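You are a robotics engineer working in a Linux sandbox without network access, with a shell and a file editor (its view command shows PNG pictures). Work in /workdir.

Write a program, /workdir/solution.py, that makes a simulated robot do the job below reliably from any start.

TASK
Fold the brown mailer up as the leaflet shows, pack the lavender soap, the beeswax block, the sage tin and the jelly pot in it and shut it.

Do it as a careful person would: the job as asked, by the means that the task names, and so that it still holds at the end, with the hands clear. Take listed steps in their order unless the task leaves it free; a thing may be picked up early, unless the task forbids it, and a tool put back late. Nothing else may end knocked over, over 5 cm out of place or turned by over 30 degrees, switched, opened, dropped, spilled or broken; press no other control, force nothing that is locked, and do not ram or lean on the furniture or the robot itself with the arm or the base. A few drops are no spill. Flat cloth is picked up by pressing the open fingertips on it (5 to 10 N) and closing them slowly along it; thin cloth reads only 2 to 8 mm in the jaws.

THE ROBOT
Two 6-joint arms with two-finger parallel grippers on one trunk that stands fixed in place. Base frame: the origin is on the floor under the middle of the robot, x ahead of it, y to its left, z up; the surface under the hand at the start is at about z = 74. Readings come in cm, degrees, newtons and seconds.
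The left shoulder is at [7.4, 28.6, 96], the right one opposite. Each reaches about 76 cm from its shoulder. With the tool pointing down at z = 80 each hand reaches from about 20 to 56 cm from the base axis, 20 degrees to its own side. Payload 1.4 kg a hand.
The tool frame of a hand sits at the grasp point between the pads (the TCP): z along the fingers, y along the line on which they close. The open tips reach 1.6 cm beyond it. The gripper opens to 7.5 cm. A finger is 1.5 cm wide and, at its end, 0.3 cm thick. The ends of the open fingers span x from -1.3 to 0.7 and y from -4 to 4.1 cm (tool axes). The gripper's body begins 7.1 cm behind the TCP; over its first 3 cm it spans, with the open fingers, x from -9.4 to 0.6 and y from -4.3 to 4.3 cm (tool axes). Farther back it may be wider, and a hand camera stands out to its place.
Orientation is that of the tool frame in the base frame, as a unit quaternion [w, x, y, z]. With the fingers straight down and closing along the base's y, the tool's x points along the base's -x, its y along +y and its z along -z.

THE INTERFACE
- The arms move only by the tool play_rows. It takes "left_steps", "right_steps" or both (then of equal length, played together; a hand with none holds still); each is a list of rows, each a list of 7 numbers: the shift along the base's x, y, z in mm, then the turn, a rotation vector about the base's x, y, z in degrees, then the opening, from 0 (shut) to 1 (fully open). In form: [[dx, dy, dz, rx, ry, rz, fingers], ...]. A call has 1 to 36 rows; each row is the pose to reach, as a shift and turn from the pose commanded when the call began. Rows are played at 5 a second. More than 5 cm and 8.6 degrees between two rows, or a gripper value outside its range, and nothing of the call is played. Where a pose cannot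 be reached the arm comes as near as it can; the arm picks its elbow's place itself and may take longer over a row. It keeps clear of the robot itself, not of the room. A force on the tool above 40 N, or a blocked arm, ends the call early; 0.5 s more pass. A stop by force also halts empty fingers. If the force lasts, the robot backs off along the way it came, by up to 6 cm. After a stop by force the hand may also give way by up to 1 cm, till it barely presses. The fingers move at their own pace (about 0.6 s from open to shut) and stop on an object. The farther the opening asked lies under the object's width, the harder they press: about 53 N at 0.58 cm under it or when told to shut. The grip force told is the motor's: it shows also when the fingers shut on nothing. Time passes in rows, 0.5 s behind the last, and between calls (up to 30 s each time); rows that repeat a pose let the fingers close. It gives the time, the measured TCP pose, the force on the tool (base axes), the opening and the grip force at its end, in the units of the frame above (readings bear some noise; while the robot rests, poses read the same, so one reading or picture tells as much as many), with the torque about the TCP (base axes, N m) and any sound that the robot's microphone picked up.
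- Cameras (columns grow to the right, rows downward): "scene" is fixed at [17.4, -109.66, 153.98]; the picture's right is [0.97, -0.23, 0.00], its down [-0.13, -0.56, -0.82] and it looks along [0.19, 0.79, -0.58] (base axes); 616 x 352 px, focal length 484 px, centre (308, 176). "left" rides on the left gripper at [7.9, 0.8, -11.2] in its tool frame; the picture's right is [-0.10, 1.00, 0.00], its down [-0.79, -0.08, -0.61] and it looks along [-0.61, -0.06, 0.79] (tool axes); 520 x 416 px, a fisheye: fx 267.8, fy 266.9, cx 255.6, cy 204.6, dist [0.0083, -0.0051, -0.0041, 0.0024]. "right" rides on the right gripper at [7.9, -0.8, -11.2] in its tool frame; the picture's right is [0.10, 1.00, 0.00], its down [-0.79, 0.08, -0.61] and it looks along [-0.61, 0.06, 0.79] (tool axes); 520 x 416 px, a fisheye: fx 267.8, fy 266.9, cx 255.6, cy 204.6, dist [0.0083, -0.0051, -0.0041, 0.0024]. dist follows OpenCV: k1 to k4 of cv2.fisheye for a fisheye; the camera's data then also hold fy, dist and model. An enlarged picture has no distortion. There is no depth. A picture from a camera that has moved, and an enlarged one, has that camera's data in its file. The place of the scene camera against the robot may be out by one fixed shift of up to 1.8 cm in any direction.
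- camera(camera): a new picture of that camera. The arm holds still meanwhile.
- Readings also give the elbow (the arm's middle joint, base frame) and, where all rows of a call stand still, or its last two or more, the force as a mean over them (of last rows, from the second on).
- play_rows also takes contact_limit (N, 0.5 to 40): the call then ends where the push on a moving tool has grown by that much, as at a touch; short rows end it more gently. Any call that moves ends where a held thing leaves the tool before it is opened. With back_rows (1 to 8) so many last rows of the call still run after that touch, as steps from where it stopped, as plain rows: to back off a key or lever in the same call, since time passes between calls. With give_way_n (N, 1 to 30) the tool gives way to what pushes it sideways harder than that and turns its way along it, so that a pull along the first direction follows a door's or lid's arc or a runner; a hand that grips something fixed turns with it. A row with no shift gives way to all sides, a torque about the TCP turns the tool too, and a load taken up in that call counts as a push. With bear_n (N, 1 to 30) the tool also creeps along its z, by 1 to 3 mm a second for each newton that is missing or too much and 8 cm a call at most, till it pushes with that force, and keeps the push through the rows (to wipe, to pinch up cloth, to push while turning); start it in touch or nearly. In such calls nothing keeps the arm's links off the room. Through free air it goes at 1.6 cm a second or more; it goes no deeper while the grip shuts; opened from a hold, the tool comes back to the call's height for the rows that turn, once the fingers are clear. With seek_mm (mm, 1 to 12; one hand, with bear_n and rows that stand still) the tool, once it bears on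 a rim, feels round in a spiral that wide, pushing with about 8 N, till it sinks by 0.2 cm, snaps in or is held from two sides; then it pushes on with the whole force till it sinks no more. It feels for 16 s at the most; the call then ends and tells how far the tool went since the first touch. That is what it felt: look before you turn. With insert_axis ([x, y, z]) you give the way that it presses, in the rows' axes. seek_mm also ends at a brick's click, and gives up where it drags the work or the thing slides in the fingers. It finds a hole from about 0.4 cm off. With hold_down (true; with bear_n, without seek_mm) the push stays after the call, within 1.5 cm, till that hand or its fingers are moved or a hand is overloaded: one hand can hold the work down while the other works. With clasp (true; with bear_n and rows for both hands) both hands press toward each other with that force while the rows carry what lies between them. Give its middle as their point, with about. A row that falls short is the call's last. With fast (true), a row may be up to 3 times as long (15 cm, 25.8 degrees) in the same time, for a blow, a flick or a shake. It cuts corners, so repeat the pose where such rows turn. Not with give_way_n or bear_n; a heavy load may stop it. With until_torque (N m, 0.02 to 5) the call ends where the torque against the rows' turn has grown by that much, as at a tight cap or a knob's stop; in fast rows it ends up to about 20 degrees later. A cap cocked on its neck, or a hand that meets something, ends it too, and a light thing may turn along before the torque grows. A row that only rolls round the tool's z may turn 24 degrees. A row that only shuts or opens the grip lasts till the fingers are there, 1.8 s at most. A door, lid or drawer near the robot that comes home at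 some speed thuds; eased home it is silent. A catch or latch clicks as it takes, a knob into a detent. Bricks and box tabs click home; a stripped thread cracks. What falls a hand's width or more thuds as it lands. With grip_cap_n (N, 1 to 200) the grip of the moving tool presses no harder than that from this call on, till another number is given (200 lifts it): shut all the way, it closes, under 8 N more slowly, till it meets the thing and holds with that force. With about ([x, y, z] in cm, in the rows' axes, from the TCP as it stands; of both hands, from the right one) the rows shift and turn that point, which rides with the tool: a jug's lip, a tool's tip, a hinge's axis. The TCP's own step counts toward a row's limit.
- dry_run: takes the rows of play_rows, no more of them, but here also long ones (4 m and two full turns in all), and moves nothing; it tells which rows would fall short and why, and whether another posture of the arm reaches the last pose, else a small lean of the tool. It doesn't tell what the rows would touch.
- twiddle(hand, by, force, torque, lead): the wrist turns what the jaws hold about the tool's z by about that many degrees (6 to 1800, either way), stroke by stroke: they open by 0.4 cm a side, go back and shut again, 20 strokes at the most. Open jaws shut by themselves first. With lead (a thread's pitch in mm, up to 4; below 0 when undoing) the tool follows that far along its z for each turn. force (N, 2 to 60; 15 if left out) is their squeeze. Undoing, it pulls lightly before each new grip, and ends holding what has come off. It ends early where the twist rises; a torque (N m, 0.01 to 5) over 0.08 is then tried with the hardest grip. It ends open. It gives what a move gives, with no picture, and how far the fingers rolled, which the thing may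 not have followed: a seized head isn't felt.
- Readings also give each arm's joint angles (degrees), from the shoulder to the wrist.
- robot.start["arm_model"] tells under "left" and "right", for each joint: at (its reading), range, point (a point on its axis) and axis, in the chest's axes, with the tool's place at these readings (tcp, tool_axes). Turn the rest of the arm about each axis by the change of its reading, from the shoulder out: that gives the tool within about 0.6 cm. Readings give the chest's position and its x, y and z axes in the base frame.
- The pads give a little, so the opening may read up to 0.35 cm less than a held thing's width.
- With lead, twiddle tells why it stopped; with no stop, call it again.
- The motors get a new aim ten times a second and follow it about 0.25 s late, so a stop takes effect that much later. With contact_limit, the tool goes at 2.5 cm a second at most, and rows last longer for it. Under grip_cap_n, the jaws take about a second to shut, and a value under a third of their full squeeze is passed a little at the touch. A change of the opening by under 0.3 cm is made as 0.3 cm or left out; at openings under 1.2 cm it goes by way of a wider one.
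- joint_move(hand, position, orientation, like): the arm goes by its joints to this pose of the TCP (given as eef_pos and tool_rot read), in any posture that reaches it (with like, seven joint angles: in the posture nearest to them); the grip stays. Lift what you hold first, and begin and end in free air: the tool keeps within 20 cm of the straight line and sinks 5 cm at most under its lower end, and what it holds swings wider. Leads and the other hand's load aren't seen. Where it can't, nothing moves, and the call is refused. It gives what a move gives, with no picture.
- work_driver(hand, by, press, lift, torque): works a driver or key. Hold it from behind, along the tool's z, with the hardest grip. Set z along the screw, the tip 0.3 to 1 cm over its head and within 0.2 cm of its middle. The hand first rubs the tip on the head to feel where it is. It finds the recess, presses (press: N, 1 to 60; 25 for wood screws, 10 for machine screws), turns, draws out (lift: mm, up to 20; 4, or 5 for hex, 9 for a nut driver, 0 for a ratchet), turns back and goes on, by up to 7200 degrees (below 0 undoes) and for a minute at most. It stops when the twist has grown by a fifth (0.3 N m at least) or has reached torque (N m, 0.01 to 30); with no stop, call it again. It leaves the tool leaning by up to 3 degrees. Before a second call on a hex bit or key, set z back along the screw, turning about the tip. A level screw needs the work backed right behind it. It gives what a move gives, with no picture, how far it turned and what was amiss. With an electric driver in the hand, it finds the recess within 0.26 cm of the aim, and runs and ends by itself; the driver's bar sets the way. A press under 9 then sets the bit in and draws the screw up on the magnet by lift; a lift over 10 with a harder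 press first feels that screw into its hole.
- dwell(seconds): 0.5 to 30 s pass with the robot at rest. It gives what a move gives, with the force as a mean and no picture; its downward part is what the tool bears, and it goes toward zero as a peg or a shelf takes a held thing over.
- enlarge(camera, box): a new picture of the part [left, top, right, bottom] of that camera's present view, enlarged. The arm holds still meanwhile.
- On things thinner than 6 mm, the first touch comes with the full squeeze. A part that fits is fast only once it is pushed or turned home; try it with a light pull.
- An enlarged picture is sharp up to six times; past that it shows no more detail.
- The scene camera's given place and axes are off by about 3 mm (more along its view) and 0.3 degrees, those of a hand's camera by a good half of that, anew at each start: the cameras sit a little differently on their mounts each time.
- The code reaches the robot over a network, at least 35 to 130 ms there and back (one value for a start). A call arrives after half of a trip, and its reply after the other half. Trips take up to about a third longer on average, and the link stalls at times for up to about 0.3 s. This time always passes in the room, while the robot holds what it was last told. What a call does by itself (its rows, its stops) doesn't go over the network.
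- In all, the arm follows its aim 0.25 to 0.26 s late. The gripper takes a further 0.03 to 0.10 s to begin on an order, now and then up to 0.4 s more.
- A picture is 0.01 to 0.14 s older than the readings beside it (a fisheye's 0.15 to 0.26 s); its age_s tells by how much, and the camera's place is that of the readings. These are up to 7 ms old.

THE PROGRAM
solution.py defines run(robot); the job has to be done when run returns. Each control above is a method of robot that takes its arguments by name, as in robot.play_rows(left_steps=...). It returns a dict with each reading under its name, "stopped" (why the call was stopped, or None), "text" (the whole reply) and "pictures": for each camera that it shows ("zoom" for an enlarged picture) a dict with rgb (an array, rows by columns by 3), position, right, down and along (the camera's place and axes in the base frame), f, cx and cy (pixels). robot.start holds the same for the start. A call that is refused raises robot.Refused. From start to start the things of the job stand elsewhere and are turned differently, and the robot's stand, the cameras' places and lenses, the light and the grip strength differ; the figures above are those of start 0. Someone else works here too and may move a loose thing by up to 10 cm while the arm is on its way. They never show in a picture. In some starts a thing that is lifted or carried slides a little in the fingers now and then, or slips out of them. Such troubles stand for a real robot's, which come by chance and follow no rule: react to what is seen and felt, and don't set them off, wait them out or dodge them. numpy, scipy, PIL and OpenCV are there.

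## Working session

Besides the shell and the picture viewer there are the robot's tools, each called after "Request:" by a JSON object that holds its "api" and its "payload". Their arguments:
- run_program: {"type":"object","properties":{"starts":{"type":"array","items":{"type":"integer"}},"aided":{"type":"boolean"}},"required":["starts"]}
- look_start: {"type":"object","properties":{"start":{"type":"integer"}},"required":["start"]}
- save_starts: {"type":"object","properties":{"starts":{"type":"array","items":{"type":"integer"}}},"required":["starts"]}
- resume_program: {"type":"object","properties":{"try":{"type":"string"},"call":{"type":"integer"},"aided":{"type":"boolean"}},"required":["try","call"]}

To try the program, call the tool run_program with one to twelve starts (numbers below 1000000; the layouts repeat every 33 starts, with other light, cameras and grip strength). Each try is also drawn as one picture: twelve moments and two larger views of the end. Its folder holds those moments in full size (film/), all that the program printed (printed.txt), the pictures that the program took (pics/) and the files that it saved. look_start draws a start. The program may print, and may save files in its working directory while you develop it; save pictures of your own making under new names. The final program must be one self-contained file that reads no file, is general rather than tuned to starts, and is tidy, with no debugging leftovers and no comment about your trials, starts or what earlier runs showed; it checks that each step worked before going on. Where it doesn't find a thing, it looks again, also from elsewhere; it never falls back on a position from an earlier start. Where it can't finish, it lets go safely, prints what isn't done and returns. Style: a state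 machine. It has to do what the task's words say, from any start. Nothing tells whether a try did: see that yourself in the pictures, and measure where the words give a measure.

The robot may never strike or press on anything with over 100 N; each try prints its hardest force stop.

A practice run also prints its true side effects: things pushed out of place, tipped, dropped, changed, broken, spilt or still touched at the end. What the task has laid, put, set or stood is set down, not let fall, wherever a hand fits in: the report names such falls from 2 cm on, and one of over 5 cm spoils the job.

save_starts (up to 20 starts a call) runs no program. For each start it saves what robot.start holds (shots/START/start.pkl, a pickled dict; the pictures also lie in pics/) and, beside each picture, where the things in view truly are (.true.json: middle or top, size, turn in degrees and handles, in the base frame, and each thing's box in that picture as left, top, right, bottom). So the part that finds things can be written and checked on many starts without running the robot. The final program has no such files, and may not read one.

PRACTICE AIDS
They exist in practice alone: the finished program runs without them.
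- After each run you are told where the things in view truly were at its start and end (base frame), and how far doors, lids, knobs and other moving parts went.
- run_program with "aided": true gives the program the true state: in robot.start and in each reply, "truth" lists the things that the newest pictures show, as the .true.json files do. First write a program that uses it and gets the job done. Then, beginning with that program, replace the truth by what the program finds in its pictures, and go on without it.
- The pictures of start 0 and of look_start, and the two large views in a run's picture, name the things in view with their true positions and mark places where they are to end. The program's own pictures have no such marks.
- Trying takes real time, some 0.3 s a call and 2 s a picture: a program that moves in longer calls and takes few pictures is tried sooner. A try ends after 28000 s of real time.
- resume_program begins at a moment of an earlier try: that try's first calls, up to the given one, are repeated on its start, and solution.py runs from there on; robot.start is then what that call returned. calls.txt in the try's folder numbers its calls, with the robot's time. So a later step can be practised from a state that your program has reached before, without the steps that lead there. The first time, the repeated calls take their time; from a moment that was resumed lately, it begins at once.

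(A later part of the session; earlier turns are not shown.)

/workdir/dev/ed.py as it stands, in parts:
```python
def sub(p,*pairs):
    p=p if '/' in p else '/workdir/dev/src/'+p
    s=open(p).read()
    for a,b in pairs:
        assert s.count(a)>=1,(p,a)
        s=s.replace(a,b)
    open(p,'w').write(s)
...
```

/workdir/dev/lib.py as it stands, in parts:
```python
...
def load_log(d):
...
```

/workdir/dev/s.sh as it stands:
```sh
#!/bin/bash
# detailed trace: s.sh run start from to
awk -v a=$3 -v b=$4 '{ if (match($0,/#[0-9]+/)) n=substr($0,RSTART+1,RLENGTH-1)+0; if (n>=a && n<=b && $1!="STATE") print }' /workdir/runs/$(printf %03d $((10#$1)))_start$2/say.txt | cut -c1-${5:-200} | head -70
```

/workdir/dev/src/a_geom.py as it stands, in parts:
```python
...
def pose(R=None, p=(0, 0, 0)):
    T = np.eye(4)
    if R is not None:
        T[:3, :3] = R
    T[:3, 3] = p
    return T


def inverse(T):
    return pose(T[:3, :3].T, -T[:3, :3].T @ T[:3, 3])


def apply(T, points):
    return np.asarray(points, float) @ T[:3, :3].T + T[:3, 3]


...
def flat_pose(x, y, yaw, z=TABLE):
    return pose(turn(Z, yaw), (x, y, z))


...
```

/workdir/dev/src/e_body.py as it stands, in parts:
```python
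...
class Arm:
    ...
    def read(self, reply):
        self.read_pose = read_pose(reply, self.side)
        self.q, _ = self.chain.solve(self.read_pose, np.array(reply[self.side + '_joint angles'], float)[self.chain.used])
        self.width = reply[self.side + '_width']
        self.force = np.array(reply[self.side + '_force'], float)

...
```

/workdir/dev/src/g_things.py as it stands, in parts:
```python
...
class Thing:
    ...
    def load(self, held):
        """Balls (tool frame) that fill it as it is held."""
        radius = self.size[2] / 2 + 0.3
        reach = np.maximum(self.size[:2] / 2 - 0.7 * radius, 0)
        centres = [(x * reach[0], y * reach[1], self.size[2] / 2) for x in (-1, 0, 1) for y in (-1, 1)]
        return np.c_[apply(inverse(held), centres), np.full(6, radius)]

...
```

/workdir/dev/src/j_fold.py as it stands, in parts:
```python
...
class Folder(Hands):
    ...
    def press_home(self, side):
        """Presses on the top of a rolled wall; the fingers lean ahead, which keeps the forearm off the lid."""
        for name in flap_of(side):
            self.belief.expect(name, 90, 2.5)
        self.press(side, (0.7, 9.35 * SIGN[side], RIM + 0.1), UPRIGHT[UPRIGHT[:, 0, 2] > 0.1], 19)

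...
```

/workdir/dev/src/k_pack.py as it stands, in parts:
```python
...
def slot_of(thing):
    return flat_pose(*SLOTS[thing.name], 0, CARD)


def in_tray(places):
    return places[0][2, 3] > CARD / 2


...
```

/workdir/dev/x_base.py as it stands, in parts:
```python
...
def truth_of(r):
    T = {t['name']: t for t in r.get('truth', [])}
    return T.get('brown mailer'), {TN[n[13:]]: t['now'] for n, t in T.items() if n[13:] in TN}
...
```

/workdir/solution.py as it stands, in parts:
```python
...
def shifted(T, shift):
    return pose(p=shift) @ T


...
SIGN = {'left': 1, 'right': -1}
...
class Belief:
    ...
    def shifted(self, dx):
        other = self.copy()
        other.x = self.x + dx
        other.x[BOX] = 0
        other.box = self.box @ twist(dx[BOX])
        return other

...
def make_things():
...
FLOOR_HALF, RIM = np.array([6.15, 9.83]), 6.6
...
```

```bash
cd /workdir/dev && sed -n 1,38p src/k_pack.py | cut -c1-190; grep -n "def set_down" -A44 src/k_pack.py | cut -d- -f2- | cut -c1-190; grep -n "def make_things" -A12 src/g_things.py | cut -d- -f2- | cut -c1-190; ./s.sh 106 43 636 654 200 | grep -v plan
```

```text
# ---------------------------------------------------------------- carrying the goods

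SLOTS = {'jelly pot': (3.6, -4.7), 'sage tin': (-2.3, -5.2), 'lavender soap': (-0.4, 5.2), 'beeswax block': (0.1, 0)}


def slot_of(thing):
    return flat_pose(*SLOTS[thing.name], 0, CARD)


def in_tray(places):
    return places[0][2, 3] > CARD / 2


def beyond(point, low, high):
    """How far a point lies outside a rectangle."""
    return np.linalg.norm(point[:2] - np.clip(point[:2], low, high))


def over_floor(point):
    return not beyond(point, 1 - FLOOR_HALF, FLOOR_HALF - 1)


class Packer(Folder):
    """Takes the goods up and sets them down."""

    def __init__(self, robot):
        super().__init__(robot)
        self.carried = self.held = None

    def plan_setting(self, side, thing, held, places, width, heights, tilt):
        """How a hand is to stand at a thing that lies at one of these places, and above it."""
        settings, dislike = thing.settings(tilt)
        poses = (np.array(places)[:, None] @ settings @ held).reshape(-1, 4, 4)
        return self.plan_rigid(side, [Station(poses, width, dislike=np.tile(dislike, len(places)))]
                               + [Station(shifted(poses, z * Z), width) for z in heights])

128:    def set_down(self, places):
        side, thing = self.carrier, self.carried
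        self.mind(but=thing)
        course = self.plan_put(side, thing, self.held, places)
        if course.cost >= 2 * AWKWARD:
            raise NoRoom(f'the {side} hand finds no room to set the {thing.name} down')
        setting, rise = course.ways[0].T @ inverse(self.held), course.ways[-1].T[2, 3] - course.ways[0].T[2, 3]
        self.bring(side, Way(course.ways[-1].T), load=thing.load(self.held))
        self.settle([side])
        self.check_grip()
        self.fit_held(self.watch(side) if rise > 5 else self.shoot(side))
        down = setting @ self.held
        for height in (4.2, 2.0) if rise > 5 else (1.2,):
            self.go({side: shifted(down, height * Z)}, speed=1.0)
            self.settle([side], tries=2)
        for aside in (0, 0.6, -0.6, 1.2, -1.2, 0):
            self.go({side: shifted(down, (0, aside, -0.35))}, speed=0.5)
            if self.here(side)[2, 3] < down[2, 3] + 0.9:
                break
        self.check_grip()
        self.grip(side, course.ways[0].grip if rise > 5 else thing.size[1] + 2)
        place = self.tool(side) @ inverse(self.held)
        thing.pose = flat_pose(*place[:2, 3], yaw_of(place), TABLE + places[0][2, 3])
        self.carrier = self.carried = None
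        clear = shifted(down, 2.5 * (Z - down[2, 1] * down[:3, 1]))
        self.go({side: [clear, shifted(clear, (max(rise, 4) - 2.5) * Z)]}, speed=1.0, grip_cap_n=200)
        self.busy.discard(side)
        if not in_tray(places):
            self.spot(side, thing, 0.8, 15, 0.5)
        self.mind()
131:def make_things():
    jar, lid = prism_edges(circle(3.95), 0.1, 3.0), prism_edges(circle(4.2), 3.0, 3.85)
    band, bar = prism_edges(oblong(2.95, 4.3), 0.1, 2.38), prism_edges(oblong(6.8, 4.2), 0.1, 2.3)
    ends = band[:, 2:4, 0] != 0
    return [Thing('jelly pot', (4.3, 4.3, 3.9), 0.45, plum, painted(jar[jar[:, 3, 2] != 0], 2, 3), np.vstack([jar[jar[:, 3, 2] < 1], lid[lid[:, 3, 2] > -1]])),
            Thing('sage tin', (4.9, 4.9, 2.4), 0.25, sage, prism_edges(circle(4.75), 0.08, 2.38)),
            Thing('lavender soap', (7.0, 4.4, 2.4), 0.25, lavender,
                  np.vstack([band[~ends.any(axis=1)], painted(band[ends[:, 0]], 3, 2), painted(band[ends[:, 1]], 2, 3)]), bar[np.abs(bar[:, 0, 0]) > 1.5]),
            Thing('beeswax block', (6.4, 3.2, 2.0), 0.32, honey, prism_edges(oblong(6.28, 3.08), 0.06, 1.94))]
#636 grip<take_up<towards_s l[11.6 30.5 0.4] lag[-0. 0.1 -0.1] F[-2 0 0] w3.1 | 
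#637 grip<take_up<towards_s l[11.6 30.5 0.4] lag[-0. 0.1 -0.1] F[-2 1 0] w3.1 | 
#638 take_up<towards_slot<p l[11.2 30.5 1.7] lag[0.4 0. 0.8] F[0 -1 -2] w3.1 | BLOCK [10.8 29.7  2.2] t1
#641 TRAVEL left True BLOCK [-0.7  0.3  8.4] t1
   #645 look l 0.64 [40.9 -0.6] -2.9 
#646 set_down<towards_slot< l[0.2 0.3 5.3] lag[0.1 -0.2 -0.1] F[0 0 0] w3.1 | BLOCK [-0.8  0.7  5.8] t1
#649 set_down<towards_slot< l[0.2 0.3 3.1] lag[0.1 -0.3 -0.] F[0 0 1] w3.1 | BLOCK [-0.8  0.5  3.6] t1
#652 set_down<towards_slot< l[0.7 -0.5 0.9] lag[-0.3 0.5 -0.1] F[0 0 4] w3.1 | back 89 SOAP [0.  3.4 2.7] t75 BLOCK [-0.4 -0.4  1.4] t1 TIN [-2.3 -5.2  1.5] t0
#653 grip<set_down<towards_ l[0.5 -0.3 0.8] lag[-0.2 0.3 -0.] F[0 1 1] w3.9 | SOAP [-0.   3.9  2.7] t79 TIN [-2.3 -5.5  1.5] t0
#654 set_down<towards_slot< l[0.2 0. 7.8] lag[0.2 0. 0.5] F[0 1 -2] w4.0 | SOAP [-0.1  3.9  2.5] t90 BLOCK [-0.5 -0.1  1.3] t0
#654 tuck turn_tuck | BOX 40.9 -0.6 -4 tuck 49
```

```bash
cd /workdir/dev && for d in ../runs/10[256]_*; do echo "${d##*/} $(grep ' pack |' $d/brief.txt | grep -o '[A-Z]* in\[[^]]*\]\( t[0-9]*\)\?' | sed -E 's/ in\[ *([-0-9.]+) +([-0-9.]+) .*\]/ \1,\2/; s/^(.)[A-Z]*/\1/' | tr '\n' ' ')"; done
```

```text
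102_start101 P 2.7,-5.2 T -2.3,-4.5 S -1.,4.9 B -0.5,0.5 
102_start104 P 2.6,-5.3 T -2.5,-4.6 S -0.6,4.7 B -0.4,0.3 
102_start105 P 2.7,-5.4 T -2.4,-4.9 S -0.7,4.3 B -0.3,0.1 
102_start109 P 2.4,-5.5 T -2.2,-4.5 S -0.7,4.4 B -0.2,0.3 
102_start111 P 2.8,-5.4 T -2.1,-4.7 S -1.,4.7 B 0.,0.2 
102_start113 P 2.7,-5.3 T -2.2,-4.6 S -0.9,4.2 B -0.3,0.3 
102_start118 P 2.5,-5.2 T -2.5,-4.8 S -1.2,4.7 B -0.2,0.2 
102_start121 P 2.3,-6.1 T -2.8,-5.2 S -0.8,4.6 B -0.6,0.1 
102_start122 P 2.8,-5.5 T -2.4,-4.6 S -0.9,4.5 B -0.6,0.3 
102_start124 P 2.6,-5.5 T -2.4,-4.7 S -0.9,4.6 B -0.4,-0. 
102_start128 P 2.4,-5. T -2.2,-4.7 S -1.,4.5 B 0.,0.2 
102_start129 P 2.4,-5.5 T -2.4,-4.7 S -0.9,4.6 B -0.4,0.2 
105_start135 P 2.7,-6.4 T -2.6,-4.6 S -0.5,4.5 B -0.2,0.4 
105_start136 P 2.3,-6.1 T -2.5,-4.8 S -1.2,4.4 B -0.5,-0.1 
105_start14 P 2.3,-5.8 T -2.5,-4.4 S -0.9,4.7 B -0.1,0.3 
105_start147 P 2.5,-4.7 T -2.5,-4.5 S -0.8,4.4 B -0.4,0.3 
105_start153 P 2.7,-6.3 T -2.5,-4.4 S -1.,4.7 B -0.4,0.2 
105_start156 P 2.8,-6.4 T -2.4,-4.4 S -0.7,4.7 B 0.2,0.1 
105_start16 P 2.8,-5.6 T -2.2,-4.6 S -0.9,4.5 B -0.2,0.3 
105_start163 P 2.8,-5.1 T -2.7,-4.9 S -0.6,4.6 B -0.6,0.3 
105_start4 P 2.5,-5.6 T -2.3,-5. S -1.1,5. B -0.3,0.1 
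105_start8 P 2.4,-5.4 T -2.3,-4.5 S -0.9,5. B -0.9,0.4 
106_start18 P 2.7,-5.3 T -2.4,-4.5 S -1.,4.5 B -0.2,0.4 
106_start20 P 2.6,-5.3 T -2.3,-4.5 S -0.7,4.6 B -0.6,0.4 
106_start22 P 2.6,-6.5 T -2.1,-4.7 S -0.6,4.5 B -0.5,0. 
106_start24 P 2.7,-5.7 T -2.3,-4.6 S -0.7,4.5 B -0.,0.1 
106_start26 P 2.5,-5.2 T -2.4,-4.7 S -0.9,4.8 B -0.4,0.4 
106_start27 P 3.8,-5.1 T -2.4,-4.7 S -0.7,4.6 B -0.3,0.3 
106_start28 P 3.2,-4.4 T -2.2,-4.6 S -0.,4.8 B -0.2,0.2 
106_start30 P 2.9,-5.5 T -2.4,-4.6 S -0.6,4.5 B -0.2,0.4 
106_start4 P 2.7,-5.4 T -2.5,-4.8 S -0.6,4.6 B 0.,0.1 
106_start43 P 2.7,-5.6 T -2.3,-4.5 S -0.8,4.4 S 0.,3.8 t90 B -0.4,-0.1 
106_start44 P 2.9,-5.5 T -2.2,-4.5 S -1.,4.4 B -0.3,0.2 
106_start8 P 2.5,-6.3 T -2.4,-4.6 S -0.7,5. B -0.2,0.5 
```

```bash
cd /workdir/dev && cat > gp.py <<'E'
exec(open('off.py').read())
rows=[]
for d in sorted(sum((glob.glob('/workdir/runs/%s_*'%a) for a in sys.argv[1:]),[])):
    run=d.split('/')[-1]; G={}; best=None; M=None
    for e in load_log(d):
        m,a=truth_of(e['r']); M=m or M
        if not M: continue
        box=flat_pose(*M['centre'][:2],M['yaw']+90)
        for x in e['r'].get('truth',[]):
            if 'mailer' not in x['name'] and 'centre' in x: G[x['name'].split()[-1]]=np.r_[apply(inverse(box),x['centre']),(x['yaw']-M['yaw'])%180-90]
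        if 'block' in G and abs(G['block'][0])<3 and abs(G['block'][1])<3:
            if G['block'][2]>4.6: hi=G['block'][1]
            if 2.9<G['block'][2]<4.6: best=(e['n'],dict(G))
            if G['block'][2]<1.6: break
    if best:
        n,G=best; B,S,T=G['block'],G['soap'],G['tin']
        tag=[s for s in sorted(int(re.findall(r'state_(\d+)',f)[0]) for f in glob.glob(d+'/state_*.pkl')) if s<=n][-1]; b=load(run,tag)
        bel=[apply(inverse(b.belief.box),t.pose[:3,3])[1] for t in b.things[1:3]]
        rows.append([hi,B[1],B[3],S[1],bel[1],T[1],bel[0],S[1]-2.2-B[1]-1.9,B[1]-1.6-T[1]-2.45])
        print(run,' '.join('%.1f'%x for x in rows[-1]))
print('hi B yaw S Sb T Tb mS mT'); np.set_printoptions(precision=2); print(np.mean(rows,0)); print(np.std(rows,0))
E
OMP_NUM_THREADS=1 python3 gp.py 102 105 106 2>&1 | tail -40 | cut -c1-100; grep -n "def settings" -A12 src/g_things.py | cut -d- -f2- | cut -c1-190; grep -n "def settle" -A22 src/e_body.py | cut -d- -f2- | cut -c1-190
```

```text
102_start101 0.3 0.3 1.0 4.9 5.2 -4.5 -5.2 0.5 0.8
102_start104 0.3 0.2 4.0 4.7 5.2 -4.6 -5.2 0.4 0.8
102_start105 -0.1 0.1 3.0 4.3 5.1 -4.9 -5.5 0.1 1.0
102_start109 0.3 0.1 1.0 4.4 5.0 -4.5 -5.2 0.2 0.5
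102_start111 0.0 -0.1 0.0 4.7 5.1 -4.7 -5.1 0.7 0.5
102_start113 0.5 0.4 3.0 4.2 5.0 -4.6 -5.1 -0.3 0.9
102_start118 0.0 0.2 -1.0 4.7 5.4 -4.8 -5.2 0.4 0.9
102_start121 0.1 0.1 1.0 4.6 5.1 -5.2 -5.6 0.4 1.2
102_start122 0.3 0.4 2.0 4.6 5.3 -4.6 -5.1 0.1 1.0
102_start124 -0.0 -0.0 1.0 4.6 5.0 -4.7 -5.2 0.5 0.7
102_start128 0.0 0.1 4.0 4.5 5.0 -4.7 -5.3 0.3 0.8
102_start129 0.3 0.1 2.0 4.6 5.1 -4.7 -5.3 0.4 0.8
105_start135 0.2 0.2 -1.0 4.5 5.1 -4.6 -5.4 0.2 0.7
105_start136 0.3 0.5 3.0 4.4 5.0 -4.8 -5.2 -0.2 1.2
105_start14 -0.0 0.2 0.0 4.7 5.6 -4.5 -5.1 0.4 0.7
105_start147 0.2 0.2 0.0 4.4 5.0 -4.5 -5.2 0.1 0.6
105_start153 0.2 -0.0 0.0 4.7 5.3 -4.5 -5.1 0.6 0.5
105_start156 0.1 0.0 1.0 4.7 5.4 -4.4 -5.2 0.6 0.3
105_start16 0.0 0.1 4.0 4.5 5.1 -4.6 -5.3 0.3 0.6
105_start163 0.4 0.4 3.0 4.6 5.4 -4.8 -5.3 0.0 1.2
105_start4 -0.3 -0.1 0.0 5.0 5.5 -5.0 -5.2 1.0 0.8
105_start8 0.2 0.3 -1.0 5.0 5.4 -4.5 -5.4 0.6 0.8
106_start18 0.3 0.2 0.0 4.5 5.2 -4.5 -5.2 0.2 0.6
106_start20 0.4 0.4 1.0 4.5 5.2 -4.5 -5.1 0.0 0.8
106_start22 0.2 0.1 1.0 4.3 5.1 -4.7 -5.3 0.1 0.8
106_start24 -0.1 0.1 0.0 4.5 5.1 -4.6 -5.2 0.3 0.7
106_start26 0.4 0.2 0.0 4.8 5.3 -4.7 -5.1 0.5 0.8
106_start27 0.2 0.2 -1.0 4.6 5.1 -4.7 -5.3 0.3 0.8
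106_start28 -0.1 0.0 0.0 4.8 5.2 -4.6 -5.2 0.7 0.5
106_start30 0.3 0.3 1.0 4.5 5.2 -4.6 -5.2 0.1 0.8
106_start4 -0.3 -0.1 1.0 4.6 5.1 -4.8 -5.2 0.6 0.6
106_start43 0.4 0.3 1.0 4.3 5.1 -4.5 -5.0 -0.1 0.7
106_start44 -0.1 0.0 0.0 4.4 5.3 -4.5 -5.0 0.3 0.4
106_start8 0.2 0.3 0.0 5.0 5.4 -4.5 -5.5 0.6 0.8
hi B yaw S Sb T Tb mS mT
[ 0.15  0.17  1.    4.58  5.2  -4.65 -5.22  0.32  0.76]
[0.2  0.15 1.46 0.2  0.14 0.17 0.13 0.27 0.21]
122:    def settings(self, most):
        """The ways in which it can be taken up or set down, turned and tilted by so many degrees at most, and how bad each is."""
        yaws = range(0, 360, 15 if self.round else 180)
        tilts = [(X, 0)] + [(X, a * s) for a in (6, 12, 17, 24, 30) if a <= most for s in (1, -1)] + [(Y, 8), (Y, -8)]
        poses = [pose(turn(Z, yaw) @ turn(axis, tilt), abs(np.radians(tilt)) * (self.size[1::-1] @ axis[:2]) / 2 * Z)
                 for yaw in yaws for axis, tilt in tilts]
        return np.array(poses), np.array([(tilt / 20) ** 2 for _ in yaws for _, tilt in tilts])


def make_things():
    jar, lid = prism_edges(circle(3.95), 0.1, 3.0), prism_edges(circle(4.2), 3.0, 3.85)
    band, bar = prism_edges(oblong(2.95, 4.3), 0.1, 2.38), prism_edges(oblong(6.8, 4.2), 0.1, 2.3)
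    ends = band[:, 2:4, 0] != 0
192:    def settle(self, sides, within=0.12, tries=3):
        """Works off what joint friction has left between aim and reading; in free air only."""
        for _ in range(tries):
            plans = {}
            for side in sides:
                arm = self.arms[side]
                distance, angle = gap(self.tool(side), self.aimed(side))
                if distance > within or angle > 10 * within:
                    miss = arm.aim - arm.q
                    pull = arm.lead + miss
                    back = (miss * pull < 0.25 * JOINT_FRICTION * np.abs(miss)) & (np.abs(miss) > 0.15)
                    lead = np.where(back, np.sign(miss) * 0.7 * JOINT_FRICTION, arm.lead + 0.9 * miss)
                    plans[side] = [(arm.aim, np.clip(lead, -2.5 * JOINT_FRICTION, 2.5 * JOINT_FRICTION), arm.push, arm.grip)]
            if not plans:
                return
            self.play(plans)

    def felt(self, side, height):
        """The lowest corner of the fingertips rests on something of this height."""
        arm = self.arms[side]
        corners = apply(self.tool(side), [(x, y * (arm.width / 2 + t), TIP) for x in (-0.6, 0.6) for y in (-1, 1) for t in (0, 0.3)])
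        lowest = corners[corners[:, 2].argmin()]
        miss = height - lowest[2]
```

```bash
cd /workdir/dev && for s in 43 4 26; do grep "set_down<towards_\|TRAVEL.*\(POT\|TIN\|SOAP\)" ../runs/106_start$s/say.txt | grep -v "plan " | head -17 | sed 's/set_down<towards_slot</sd/; s/<set_down<towards_//' | cut -c1-150; echo; done; grep -n "def commands" -A22 src/e_body.py | cut -d- -f2- | cut -c1-190
```

```text
#3 TRAVEL left True BOX 35.2 4.5 -29 t0 SOAP [ 21.9 -21.8   1.2] t0 BLOCK [15.8 28.5  1. ] t0 TIN [-14.6  25.3   1.2] t0 POT [-12.7 -32.3   1.9] t0
#558 TRAVEL right True POT [ 2.3 -5.3 10.5] t23
#563 sd r[3.1 -5.1 6.5] lag[0.1 0.4 -0.] F[0 0 0] w4.2 | POT [ 2.6 -5.3  7.7] t24
#566 sd r[2.9 -5. 4.2] lag[0.2 0.2 0.1] F[0 0 0] w4.2 | POT [ 2.4 -5.2  5.4] t24
#569 sd r[2.9 -5. 1.8] lag[0.2 0.2 0.1] F[0 0 0] w4.2 | POT [ 2.5 -5.1  3. ] t24
#570 grip r[2.9 -5. 1.8] lag[0.2 0.2 0.1] F[-2 -2 2] w5.0 | BOX 40.8 -0.5 -3 t0 POT [ 2.8 -5.3  2.4] t4
#571 sd r[2.3 -5. 8.9] lag[-0.2 0.3 0.2] F[0 0 -2] w5.0 | POT [ 2.6 -5.5  2.2] t0
#585 TRAVEL left True TIN [-2.6 -4.6  8.8] t11
#589 sd l[-2. -4.9 6.2] lag[0.3 -0. 0.1] F[0 0 1] w4.8 | TIN [-2.6 -4.8  6.3] t12
#591 sd l[-2. -4.7 3.9] lag[0.2 -0.2 0.2] F[0 0 0] w4.8 | TIN [-2.6 -4.6  3.9] t12
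#594 sd l[-1.8 -4.7 1.9] lag[-0. -0.2 -0.1] F[0 -1 1] w4.8 | TIN [-2.3 -4.6  2. ] t12
#595 grip l[-1.8 -4.7 1.8] lag[-0. -0.2 -0.] F[0 0 1] w5.6 | TIN [-2.3 -4.7  1.5] t0
#596 sd l[-1.9 -4.1 8.5] lag[0.1 -0. 0.6] F[0 0 -2] w5.6 | 
#612 TRAVEL right True SOAP [-1.1  4.4  8.7] t5
#616 sd r[-0.7 4.7 5.7] lag[0.4 0.3 0.4] F[0 -1 0] w4.5 | SOAP [-1.1  4.4  5.9] t5
#619 sd r[-0.6 4.6 3.7] lag[0.2 0.4 0.1] F[0 0 0] w4.5 | SOAP [-1.   4.3  3.9] t5
#622 sd r[-0.6 4.7 1.5] lag[0.3 0.3 -0.1] F[0 0 2] w4.5 | SOAP [-1.   4.4  1.7] t5

#3 TRAVEL left True BOX 36.3 2.7 -29 t0 SOAP [ 13.8 -26.1   1.2] t0 BLOCK [19.2 25.9  1. ] t0 TIN [-2.  27.5  1.2] t0 POT [  2.6 -36.4   1.9] t0
#28 TRAVEL left True TIN [-7.2 29.7  3.5] t0
#54 TRAVEL right True SOAP [ 31.1 -21.1   3.4] t1
#606 TRAVEL right True POT [ 2.3 -5.4 10.2] t23
#609 sd r[2.7 -5. 6.5] lag[0.4 0. 0.2] F[0 0 1] w4.2 | POT [ 2.4 -5.1  7.7] t24
#612 sd r[2.7 -5.2 4.2] lag[0.4 0.3 0.2] F[0 0 1] w4.2 | POT [ 2.4 -5.4  5.4] t24
#615 sd r[2.8 -5.1 2.] lag[0.3 0.2 0.1] F[0 0 0] w4.2 | POT [ 2.5 -5.4  3.1] t24
#616 grip r[2.9 -5. 2.] lag[0.1 0.1 0.1] F[0 0 1] w5.0 | POT [ 2.9 -5.4  2.3] t2
#617 sd r[2.1 -5.2 8.9] lag[-0. 0.3 0.4] F[0 -1 -1] w5.0 | 
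#630 TRAVEL left True TIN [-2.8 -5.   8.8] t11
#634 sd l[-2.1 -5. 5.6] lag[0.2 -0.1 -0.1] F[0 0 1] w4.8 | TIN [-2.4 -5.2  6.2] t11
#636 sd l[-2.2 -5. 3.3] lag[0.3 -0.1 0.1] F[0 0 2] w4.8 | TIN [-2.5 -5.2  3.9] t11
#638 sd l[-2. -5.1 1.4] lag[0.1 0. -0.3] F[-1 0 6] w4.8 | TIN [-2.3 -5.3  1.9] t12
#639 grip l[-2. -5.1 1.3] lag[0. 0. -0.3] F[-2 2 3] w5.6 | TIN [-2.3 -5.4  1.5] t0
#640 sd l[-2. -4.4 7.9] lag[0.1 -0.1 0.6] F[-1 0 -2] w5.6 | TIN [-2.5 -5.   1.5] t0
#642 TRAVEL right True SOAP [ 17.9 -31.3   1.2] t0
#661 TRAVEL right True SOAP [-1.5  4.3  8.6] t10

#3 TRAVEL left True BOX 42.7 3.5 -28 t0 SOAP [ 23.7 -20.2   1.2] t0 BLOCK [ 3.4 27.5  1. ] t0 TIN [19.8 32.9  1.2] t0 POT [  9.3 -32.4   1.9] t0
#88 TRAVEL right True SOAP [ 21.2 -39.7   2.8] t5
#643 TRAVEL right True POT [ 10.4 -36.2   1.9] t0
#687 TRAVEL right True POT [ 2.2 -5.  10.2] t23
#692 sd r[2.7 -5.3 6.5] lag[0.3 0.5 0.2] F[0 0 0] w4.2 | POT [ 2.1 -5.1  7.7] t24
#695 sd r[2.7 -5. 4.3] lag[0.4 0.2 0.2] F[0 0 1] w4.2 | POT [ 2.1 -4.9  5.4] t23
#698 sd r[2.8 -5. 2.] lag[0.2 0.2 0.] F[0 0 0] w4.2 | POT [ 2.2 -4.8  3.1] t24
#699 grip r[3. -4.9 2.1] lag[0.1 0.1 0.] F[-1 0 1] w5.0 | POT [ 2.7 -4.9  2.3] t1
#700 sd r[2. -5. 8.9] lag[0.1 0.2 0.3] F[0 0 -1] w5.0 | 
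#721 TRAVEL left True TIN [-2.6 -4.3  8.9] t11
#726 sd l[-2.1 -4.8 5.3] lag[0.3 -0.3 0.4] F[0 0 1] w4.8 | TIN [-2.5 -4.4  5.9] t11
#729 sd l[-1.9 -4.9 3.3] lag[0.1 -0.1 0.2] F[0 0 0] w4.8 | TIN [-2.4 -4.5  3.8] t12
#732 sd l[-1.9 -5.1 1.4] lag[0.2 0. -0.3] F[-2 2 4] w4.8 | TIN [-2.3 -4.6  2. ] t12
#733 grip l[-2. -5. 1.1] lag[0.2 -0.1 -0.] F[-1 1 2] w5.6 | TIN [-2.3 -4.7  1.5] t0
#734 sd l[-1.8 -4.7 8.1] lag[0. 0.1 0.5] F[1 0 -1] w5.6 | 
#750 TRAVEL right True SOAP [-1.2  4.8  8.7] t10
#755 sd r[-0.7 4.6 5.3] lag[0.5 0.4 0.4] F[0 0 1] w4.4 | SOAP [-1.1  4.7  5.8] t10

62:    def commands(self, rows):
        """The poses to ask for in these rows; the slow joints of the wrist are asked a little earlier."""
        aims, poses = np.array([self.aim] + [row[0] for row in rows]), [self.command]
        for (aim, lead, push, _), pace in zip(rows, [*(aims[2:] - aims[:-2]) / 2, 0]):
            T = self.commanded(aim, lead + JOINT_LAG * pace, push)
            poses.append(blend(poses[-1], T, 1 / max(1, *np.divide(gap(poses[-1], T), (4.9, 8.4)))))
        return poses[1:]


class Body:
    """The two arms, moved by where their tools truly are."""

    def __init__(self, robot):
        self.robot = robot
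        chains = make_chains(robot.start)
        self.arms = {side: Arm(side, chains[side], robot.start) for side in SIDES}
        self.belief = Belief(chains)
        self.reply, self.carrier, self.clicks, self.plate_margin = robot.start, None, 0, 1.0

    def tool(self, side):
        return self.belief.tool(side, self.arms[side].q)

    def aimed(self, side):
```

```bash
cd /workdir/dev && python3 - <<'E'
from ed import sub
sub('j_fold.py',("(0.7, 9.35 * SIGN[side], RIM + 0.1)","(0.7, 9.15 * SIGN[side], RIM + 0.1)"))
sub('k_pack.py',("""        down = setting @ self.held
""","""        # A loaded hand that reaches into the tray hangs a little towards its own side.
        down = shifted(setting @ self.held, -0.3 * SIGN[side] * in_tray(places) * Y)
"""))
E
python3 build.py x_t.py x_r.py >/dev/null; python3 mock.py 092_start52:61 2>&1 | tail -c 120; ./r.sh <<'E'
print(shifted(np.eye(4), -0.3 * SIGN['right'] * in_tray([slot_of(make_things()[0])]) * Y)[:3,3], shifted(np.eye(4), -0.3 * SIGN['right'] * in_tray([flat_pose(1,2,0,0)]) * Y)[:3,3])
E
python3 build.py; cd ..; wc -l solution.py; tail -4 solution.py; grep -n "truth\|open(\|pickle\|say(\|brief(" solution.py | grep -v "reopen\|sprang_open" | head; python3 -m pyflakes solution.py 2>&1 | head -5; head -22 solution.py | cut -c1-170; cp solution.py dev/old/solution_107.py; cp -r dev/src dev/old/src_107
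```

```text
ngs h0.5 r0.1 (2s) | wings h1.4 r0.2 (4s) | pack DRAW (0s) | tuck h0.5 l0.3 (1s) | shut l0.0 r0.2 (2s) | shut l0.0 (0s)
[0.  0.3 0. ] [0. 0. 0.]
NO ATTRIBUTE berth
NO ATTRIBUTE flare
3015 solution.py


def run(robot):
    Job(robot).work()
python3.13: No module named pyflakes
"""Folds the brown mailer up, packs the four goods in it and shuts it.

Job, at the end, is the state machine. It rests on a belief about the mailer's place, its fold angles and the
arms' errors, which is fitted to the pictures of the hands' cameras. Lengths are in cm, angles in degrees.
"""
import contextlib
import copy
import itertools
import re
from collections import Counter
from functools import partial

import numpy as np
import cv2
from scipy.optimize import least_squares
from scipy.spatial import cKDTree
from scipy.spatial.distance import cdist
from scipy.spatial.transform import Rotation as Rot

TABLE = 74.0
CARD = 0.28
OPEN = 7.5
```

Request:
{"api": "run_program", "payload": {"starts": [165,166,167,171,172,174,177,178,182,184,188,190]}}

```text
start 165: the program ran to its end; ended at 1972 s after 861 calls; force stops 0; side effects: none; picture: runs/107_start165/film.png
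truly, at the start (base frame, cm): brown mailer middle [39.7, -10.4, 74.1], turned -72.0 degrees; lavender soap middle [47.9, -37.4, 75.2], turned 47.0 degrees; brown mailer inside top [40.1, -10.3, 74.3], turned -72.0 degrees; beeswax block middle [28.8, 24.1, 75.0], turned 102.0 degrees; sage tin middle [47.7, 27.4, 75.2], turned 30.0 degrees; jelly pot middle [33.1, -30.0, 75.9], turned -141.0 degrees; brown mailer left inner wall middle [33.7, 8.5, 74.1], turned to 0.0 degrees (shut 90.0, open 0.0); brown mailer left wall top middle [34.7, 5.3, 74.1], turned to 0.0 degrees (shut 90.0, open 0.0); brown mailer right front ear middle [34.7, -24.9, 74.1], turned to -0.0 degrees (shut 90.0, open 0.0); brown mailer front wall middle [30.9, -13.2, 74.1], turned to 0.0 degrees (shut 90.0, open 0.0); brown mailer left outer wall middle [35.8, 2.0, 74.1], turned to 0.0 degrees (shut 90.0, open 0.0); brown mailer right outer wall middle [43.6, -22.8, 74.1], turned to 0.0 degrees (shut 90.0, open 0.0); brown mailer left front ear middle [27.3, -1.5, 74.1], turned to -0.0 degrees (shut 90.0, open 0.0); brown mailer right wall top middle [44.7, -26.2, 74.1], turned to 0.0 degrees (shut 90.0, open 0.0); brown mailer left back ear middle [44.8, 4.0, 74.1], turned to 0.0 degrees (shut 90.0, open 0.0); brown mailer right inner wall middle [45.7, -29.4, 74.1], turned to 0.0 degrees (shut 90.0, open 0.0)
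truly, at the end (base frame, cm): brown mailer middle [39.5, 0.0, 74.1], turned -88.0 degrees; brown mailer right wall top middle [39.9, -9.5, 80.4], turned to 92.8 degrees (shut 90.0, open 0.0); brown mailer left wall top middle [39.2, 9.5, 80.4], turned to 93.5 degrees (shut 90.0, open 0.0); brown mailer right outer wall middle [39.9, -9.9, 77.3], turned to 89.6 degrees (shut 90.0, open 0.0); brown mailer left outer wall middle [39.2, 9.8, 77.3], turned to 89.6 degrees (shut 90.0, open 0.0); brown mailer right inner wall middle [39.9, -9.2, 77.3], turned to 86.5 degrees (shut 90.0, open 0.0); brown mailer left lid wing middle [39.3, 8.7, 77.9], turned to 90.1 degrees (shut 90.0, open 0.0); brown mailer left inner wall middle [39.2, 9.1, 77.3], turned to 85.9 degrees (shut 90.0, open 0.0); brown mailer lid middle [39.6, 0.0, 80.2], turned to 91.0 degrees (shut 90.0, open 0.0); brown mailer front wall middle [33.4, -0.3, 77.3], turned to 89.2 degrees (shut 90.0, open 0.0); brown mailer back wall middle [45.6, 0.2, 77.3], turned to 91.2 degrees (shut 90.0, open 0.0)
truly, parts that move: brown mailer left inner wall turns from 90 (shut) to 0 (open) degrees: 0 at the start, 0 to 109.9 on the way, 85.9 at the end; brown mailer left wall top turns from 90 (shut) to 0 (open) degrees: 0 at the start, 0 to 94.7 on the way, 93.5 at the end; brown mailer right front ear turns from 90 (shut) to 0 (open) degrees: -0 at the start, -27.8 to 167.6 on the way, 90 at the end; brown mailer front wall turns from 90 (shut) to 0 (open) degrees: 0 at the start, 0 to 148.1 on the way, 89.2 at the end; brown mailer left outer wall turns from 90 (shut) to 0 (open) degrees: 0 at the start, -2.7 to 90.4 on the way, 89.6 at the end; brown mailer right outer wall turns from 90 (shut) to 0 (open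) degrees: 0 at the start, -0.3 to 90.4 on the way, 89.6 at the end; brown mailer left front ear turns from 90 (shut) to 0 (open) degrees: -0 at the start, -27.8 to 154.6 on the way, 89.5 at the end; brown mailer right wall top turns from 90 (shut) to 0 (open) degrees: 0 at the start, 0 to 94 on the way, 92.8 at the end
pack: the right hand did not get to [40.1  4.2 83.9]
pack: the lavender soap is not in the fingers

start 166: the program ran to its end; ended at 1657 s after 729 calls; force stops 0; side effects: none; picture: runs/107_start166/film.png
truly, at the start (base frame, cm): brown mailer middle [43.4, 6.8, 74.1], turned -96.0 degrees; lavender soap middle [63.7, -29.2, 75.2], turned -145.0 degrees; brown mailer inside top [43.8, 6.8, 74.3], turned -96.0 degrees; beeswax block middle [59.9, 27.2, 75.0], turned 84.0 degrees; sage tin middle [56.0, 44.8, 75.2], turned -67.0 degrees; jelly pot middle [35.3, -32.6, 75.9], turned 13.0 degrees; brown mailer left front ear middle [35.6, 19.9, 74.1], turned to -0.0 degrees (shut 90.0, open 0.0); brown mailer right front ear middle [33.0, -4.4, 74.1], turned to -0.0 degrees (shut 90.0, open 0.0); brown mailer right wall top middle [41.7, -9.6, 74.1], turned to 0.0 degrees (shut 90.0, open 0.0); brown mailer right inner wall middle [41.3, -13.0, 74.1], turned to 0.0 degrees (shut 90.0, open 0.0); brown mailer right outer wall middle [42.0, -6.1, 74.1], turned to 0.0 degrees (shut 90.0, open 0.0); brown mailer left outer wall middle [44.8, 19.7, 74.1], turned to 0.0 degrees (shut 90.0, open 0.0); brown mailer left wall top middle [45.1, 23.2, 74.1], turned to 0.0 degrees (shut 90.0, open 0.0); brown mailer left inner wall middle [45.5, 26.6, 74.1], turned to 0.0 degrees (shut 90.0, open 0.0); brown mailer front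 wall middle [34.2, 7.8, 74.1], turned to 0.0 degrees (shut 90.0, open 0.0); brown mailer right back ear middle [51.2, -6.3, 74.1], turned to 0.0 degrees (shut 90.0, open 0.0)
truly, at the end (base frame, cm): brown mailer middle [40.0, 0.7, 74.1], turned -87.0 degrees; brown mailer left wall top middle [39.6, 10.2, 80.5], turned to 89.7 degrees (shut 90.0, open 0.0); brown mailer right wall top middle [40.5, -8.8, 80.4], turned to 93.1 degrees (shut 90.0, open 0.0); brown mailer left outer wall middle [39.5, 10.6, 77.3], turned to 89.6 degrees (shut 90.0, open 0.0); brown mailer left inner wall middle [39.6, 9.9, 77.4], turned to 89.6 degrees (shut 90.0, open 0.0); brown mailer right outer wall middle [40.6, -9.1, 77.3], turned to 89.6 degrees (shut 90.0, open 0.0); brown mailer right inner wall middle [40.5, -8.4, 77.3], turned to 86.3 degrees (shut 90.0, open 0.0); brown mailer lid middle [40.1, 0.7, 80.2], turned to 91.0 degrees (shut 90.0, open 0.0); brown mailer front wall middle [33.9, 0.4, 77.3], turned to 89.2 degrees (shut 90.0, open 0.0)
truly, parts that move: brown mailer left front ear turns from 90 (shut) to 0 (open) degrees: -0 at the start, -21.8 to 160.5 on the way, 89.5 at the end; brown mailer right front ear turns from 90 (shut) to 0 (open) degrees: -0 at the start, -21.8 to 156.1 on the way, 89.5 at the end; brown mailer right wall top turns from 90 (shut) to 0 (open) degrees: 0 at the start, 0 to 94.9 on the way, 93.1 at the end; brown mailer right inner wall turns from 90 (shut) to 0 (open) degrees: 0 at the start, 0 to 110.4 on the way, 86.3 at the end; brown mailer right outer wall turns from 90 (shut) to 0 (open) degrees: 0 at the start, -1.9 to 90.4 on the way, 89.6 at the end; brown mailer left outer wall turns from 90 (shut) to 0 (open) degrees: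 0 at the start, 0 to 90.4 on the way, 89.6 at the end; brown mailer left wall top turns from 90 (shut) to 0 (open) degrees: 0 at the start, 0 to 89.8 on the way, 89.7 at the end; brown mailer left inner wall turns from 90 (shut) to 0 (open) degrees: 0 at the start, 0 to 105.1 on the way, 89.6 at the end

start 167: the program ran to its end; ended at 1955 s after 883 calls; force stops 0; side effects: none; picture: runs/107_start167/film.png
truly, at the start (base frame, cm): brown mailer middle [43.6, -7.6, 74.1], turned -81.0 degrees; lavender soap middle [62.1, -25.6, 75.2], turned -52.0 degrees; brown mailer inside top [44.0, -7.5, 74.3], turned -81.0 degrees; beeswax block middle [33.9, 19.3, 75.0], turned -5.0 degrees; sage tin middle [41.8, 31.8, 75.2], turned 102.0 degrees; jelly pot middle [50.3, -38.9, 75.9], turned 173.0 degrees; brown mailer left front ear middle [32.7, 3.1, 74.1], turned to -0.0 degrees (shut 90.0, open 0.0); brown mailer front wall middle [34.4, -9.0, 74.1], turned to 0.0 degrees (shut 90.0, open 0.0); brown mailer right front ear middle [36.4, -21.1, 74.1], turned to -0.0 degrees (shut 90.0, open 0.0); brown mailer left wall top middle [41.1, 8.7, 74.1], turned to 0.0 degrees (shut 90.0, open 0.0); brown mailer left outer wall middle [41.6, 5.3, 74.1], turned to 0.0 degrees (shut 90.0, open 0.0); brown mailer left inner wall middle [40.5, 12.1, 74.1], turned to 0.0 degrees (shut 90.0, open 0.0); brown mailer right outer wall middle [45.6, -20.4, 74.1], turned to 0.0 degrees (shut 90.0, open 0.0); brown mailer right wall top middle [46.1, -23.9, 74.1], turned to 0.0 degrees (shut 90.0, open 0.0); brown mailer right inner wall middle [46.6, -27.3, 74.1], turned to 0.0 degrees (shut 90.0, open 0.0); brown mailer left back ear middle [50.8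, 5.9, 74.1], turned to 0.0 degrees (shut 90.0, open 0.0)
truly, at the end (base frame, cm): brown mailer middle [40.3, -0.1, 74.1], turned -88.0 degrees; brown mailer left wall top middle [40.0, 9.4, 80.4], turned to 93.6 degrees (shut 90.0, open 0.0); brown mailer right wall top middle [40.6, -9.6, 80.4], turned to 92.8 degrees (shut 90.0, open 0.0); brown mailer left front ear middle [36.6, 9.3, 77.2], turned to 89.5 degrees (shut 90.0, open 0.0); brown mailer left outer wall middle [40.0, 9.7, 77.3], turned to 89.6 degrees (shut 90.0, open 0.0); brown mailer right outer wall middle [40.6, -10.0, 77.3], turned to 89.6 degrees (shut 90.0, open 0.0); brown mailer left inner wall middle [40.0, 9.0, 77.3], turned to 85.7 degrees (shut 90.0, open 0.0); brown mailer left lid wing middle [40.1, 8.5, 77.9], turned to 92.5 degrees (shut 90.0, open 0.0); brown mailer right inner wall middle [40.6, -9.3, 77.3], turned to 86.5 degrees (shut 90.0, open 0.0); brown mailer lid middle [40.3, -0.1, 80.2], turned to 91.0 degrees (shut 90.0, open 0.0); brown mailer front wall middle [34.1, -0.3, 77.3], turned to 89.2 degrees (shut 90.0, open 0.0); brown mailer tuck flap middle [34.4, -0.3, 77.2], turned to 88.6 degrees (shut 90.0, open 0.0)
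truly, parts that move: brown mailer left front ear turns from 90 (shut) to 0 (open) degrees: -0 at the start, -24.4 to 151.5 on the way, 89.5 at the end; brown mailer front wall turns from 90 (shut) to 0 (open) degrees: 0 at the start, 0 to 146.6 on the way, 89.2 at the end; brown mailer right front ear turns from 90 (shut) to 0 (open) degrees: -0 at the start, -24.4 to 165.5 on the way, 89.6 at the end; brown mailer left wall top turns from 90 (shut) to 0 (open) degrees: 0 at the start, 0 to 94.9 on the way, 93.6 at the end; brown mailer left outer wall turns from 90 (shut) to 0 (open) degrees: 0 at the start, -3 to 90.4 on the way, 89.6 at the end; brown mailer left inner wall turns from 90 (shut) to 0 (open) degrees: 0 at the start, 0 to 107.8 on the way, 85.7 at the end; brown mailer right outer wall turns from 90 (shut) to 0 (open) degrees: 0 at the start, -1.4 to 90.4 on the way, 89.6 at the end; brown mailer right wall top turns from 90 (shut) to 0 (open) degrees: 0 at the start, 0 to 94.4 on the way, 92.8 at the end
clear: the beeswax block is not where it was

start 171: the program ran to its end; ended at 1807 s after 821 calls; force stops 0; side effects: none; picture: runs/107_start171/film.png
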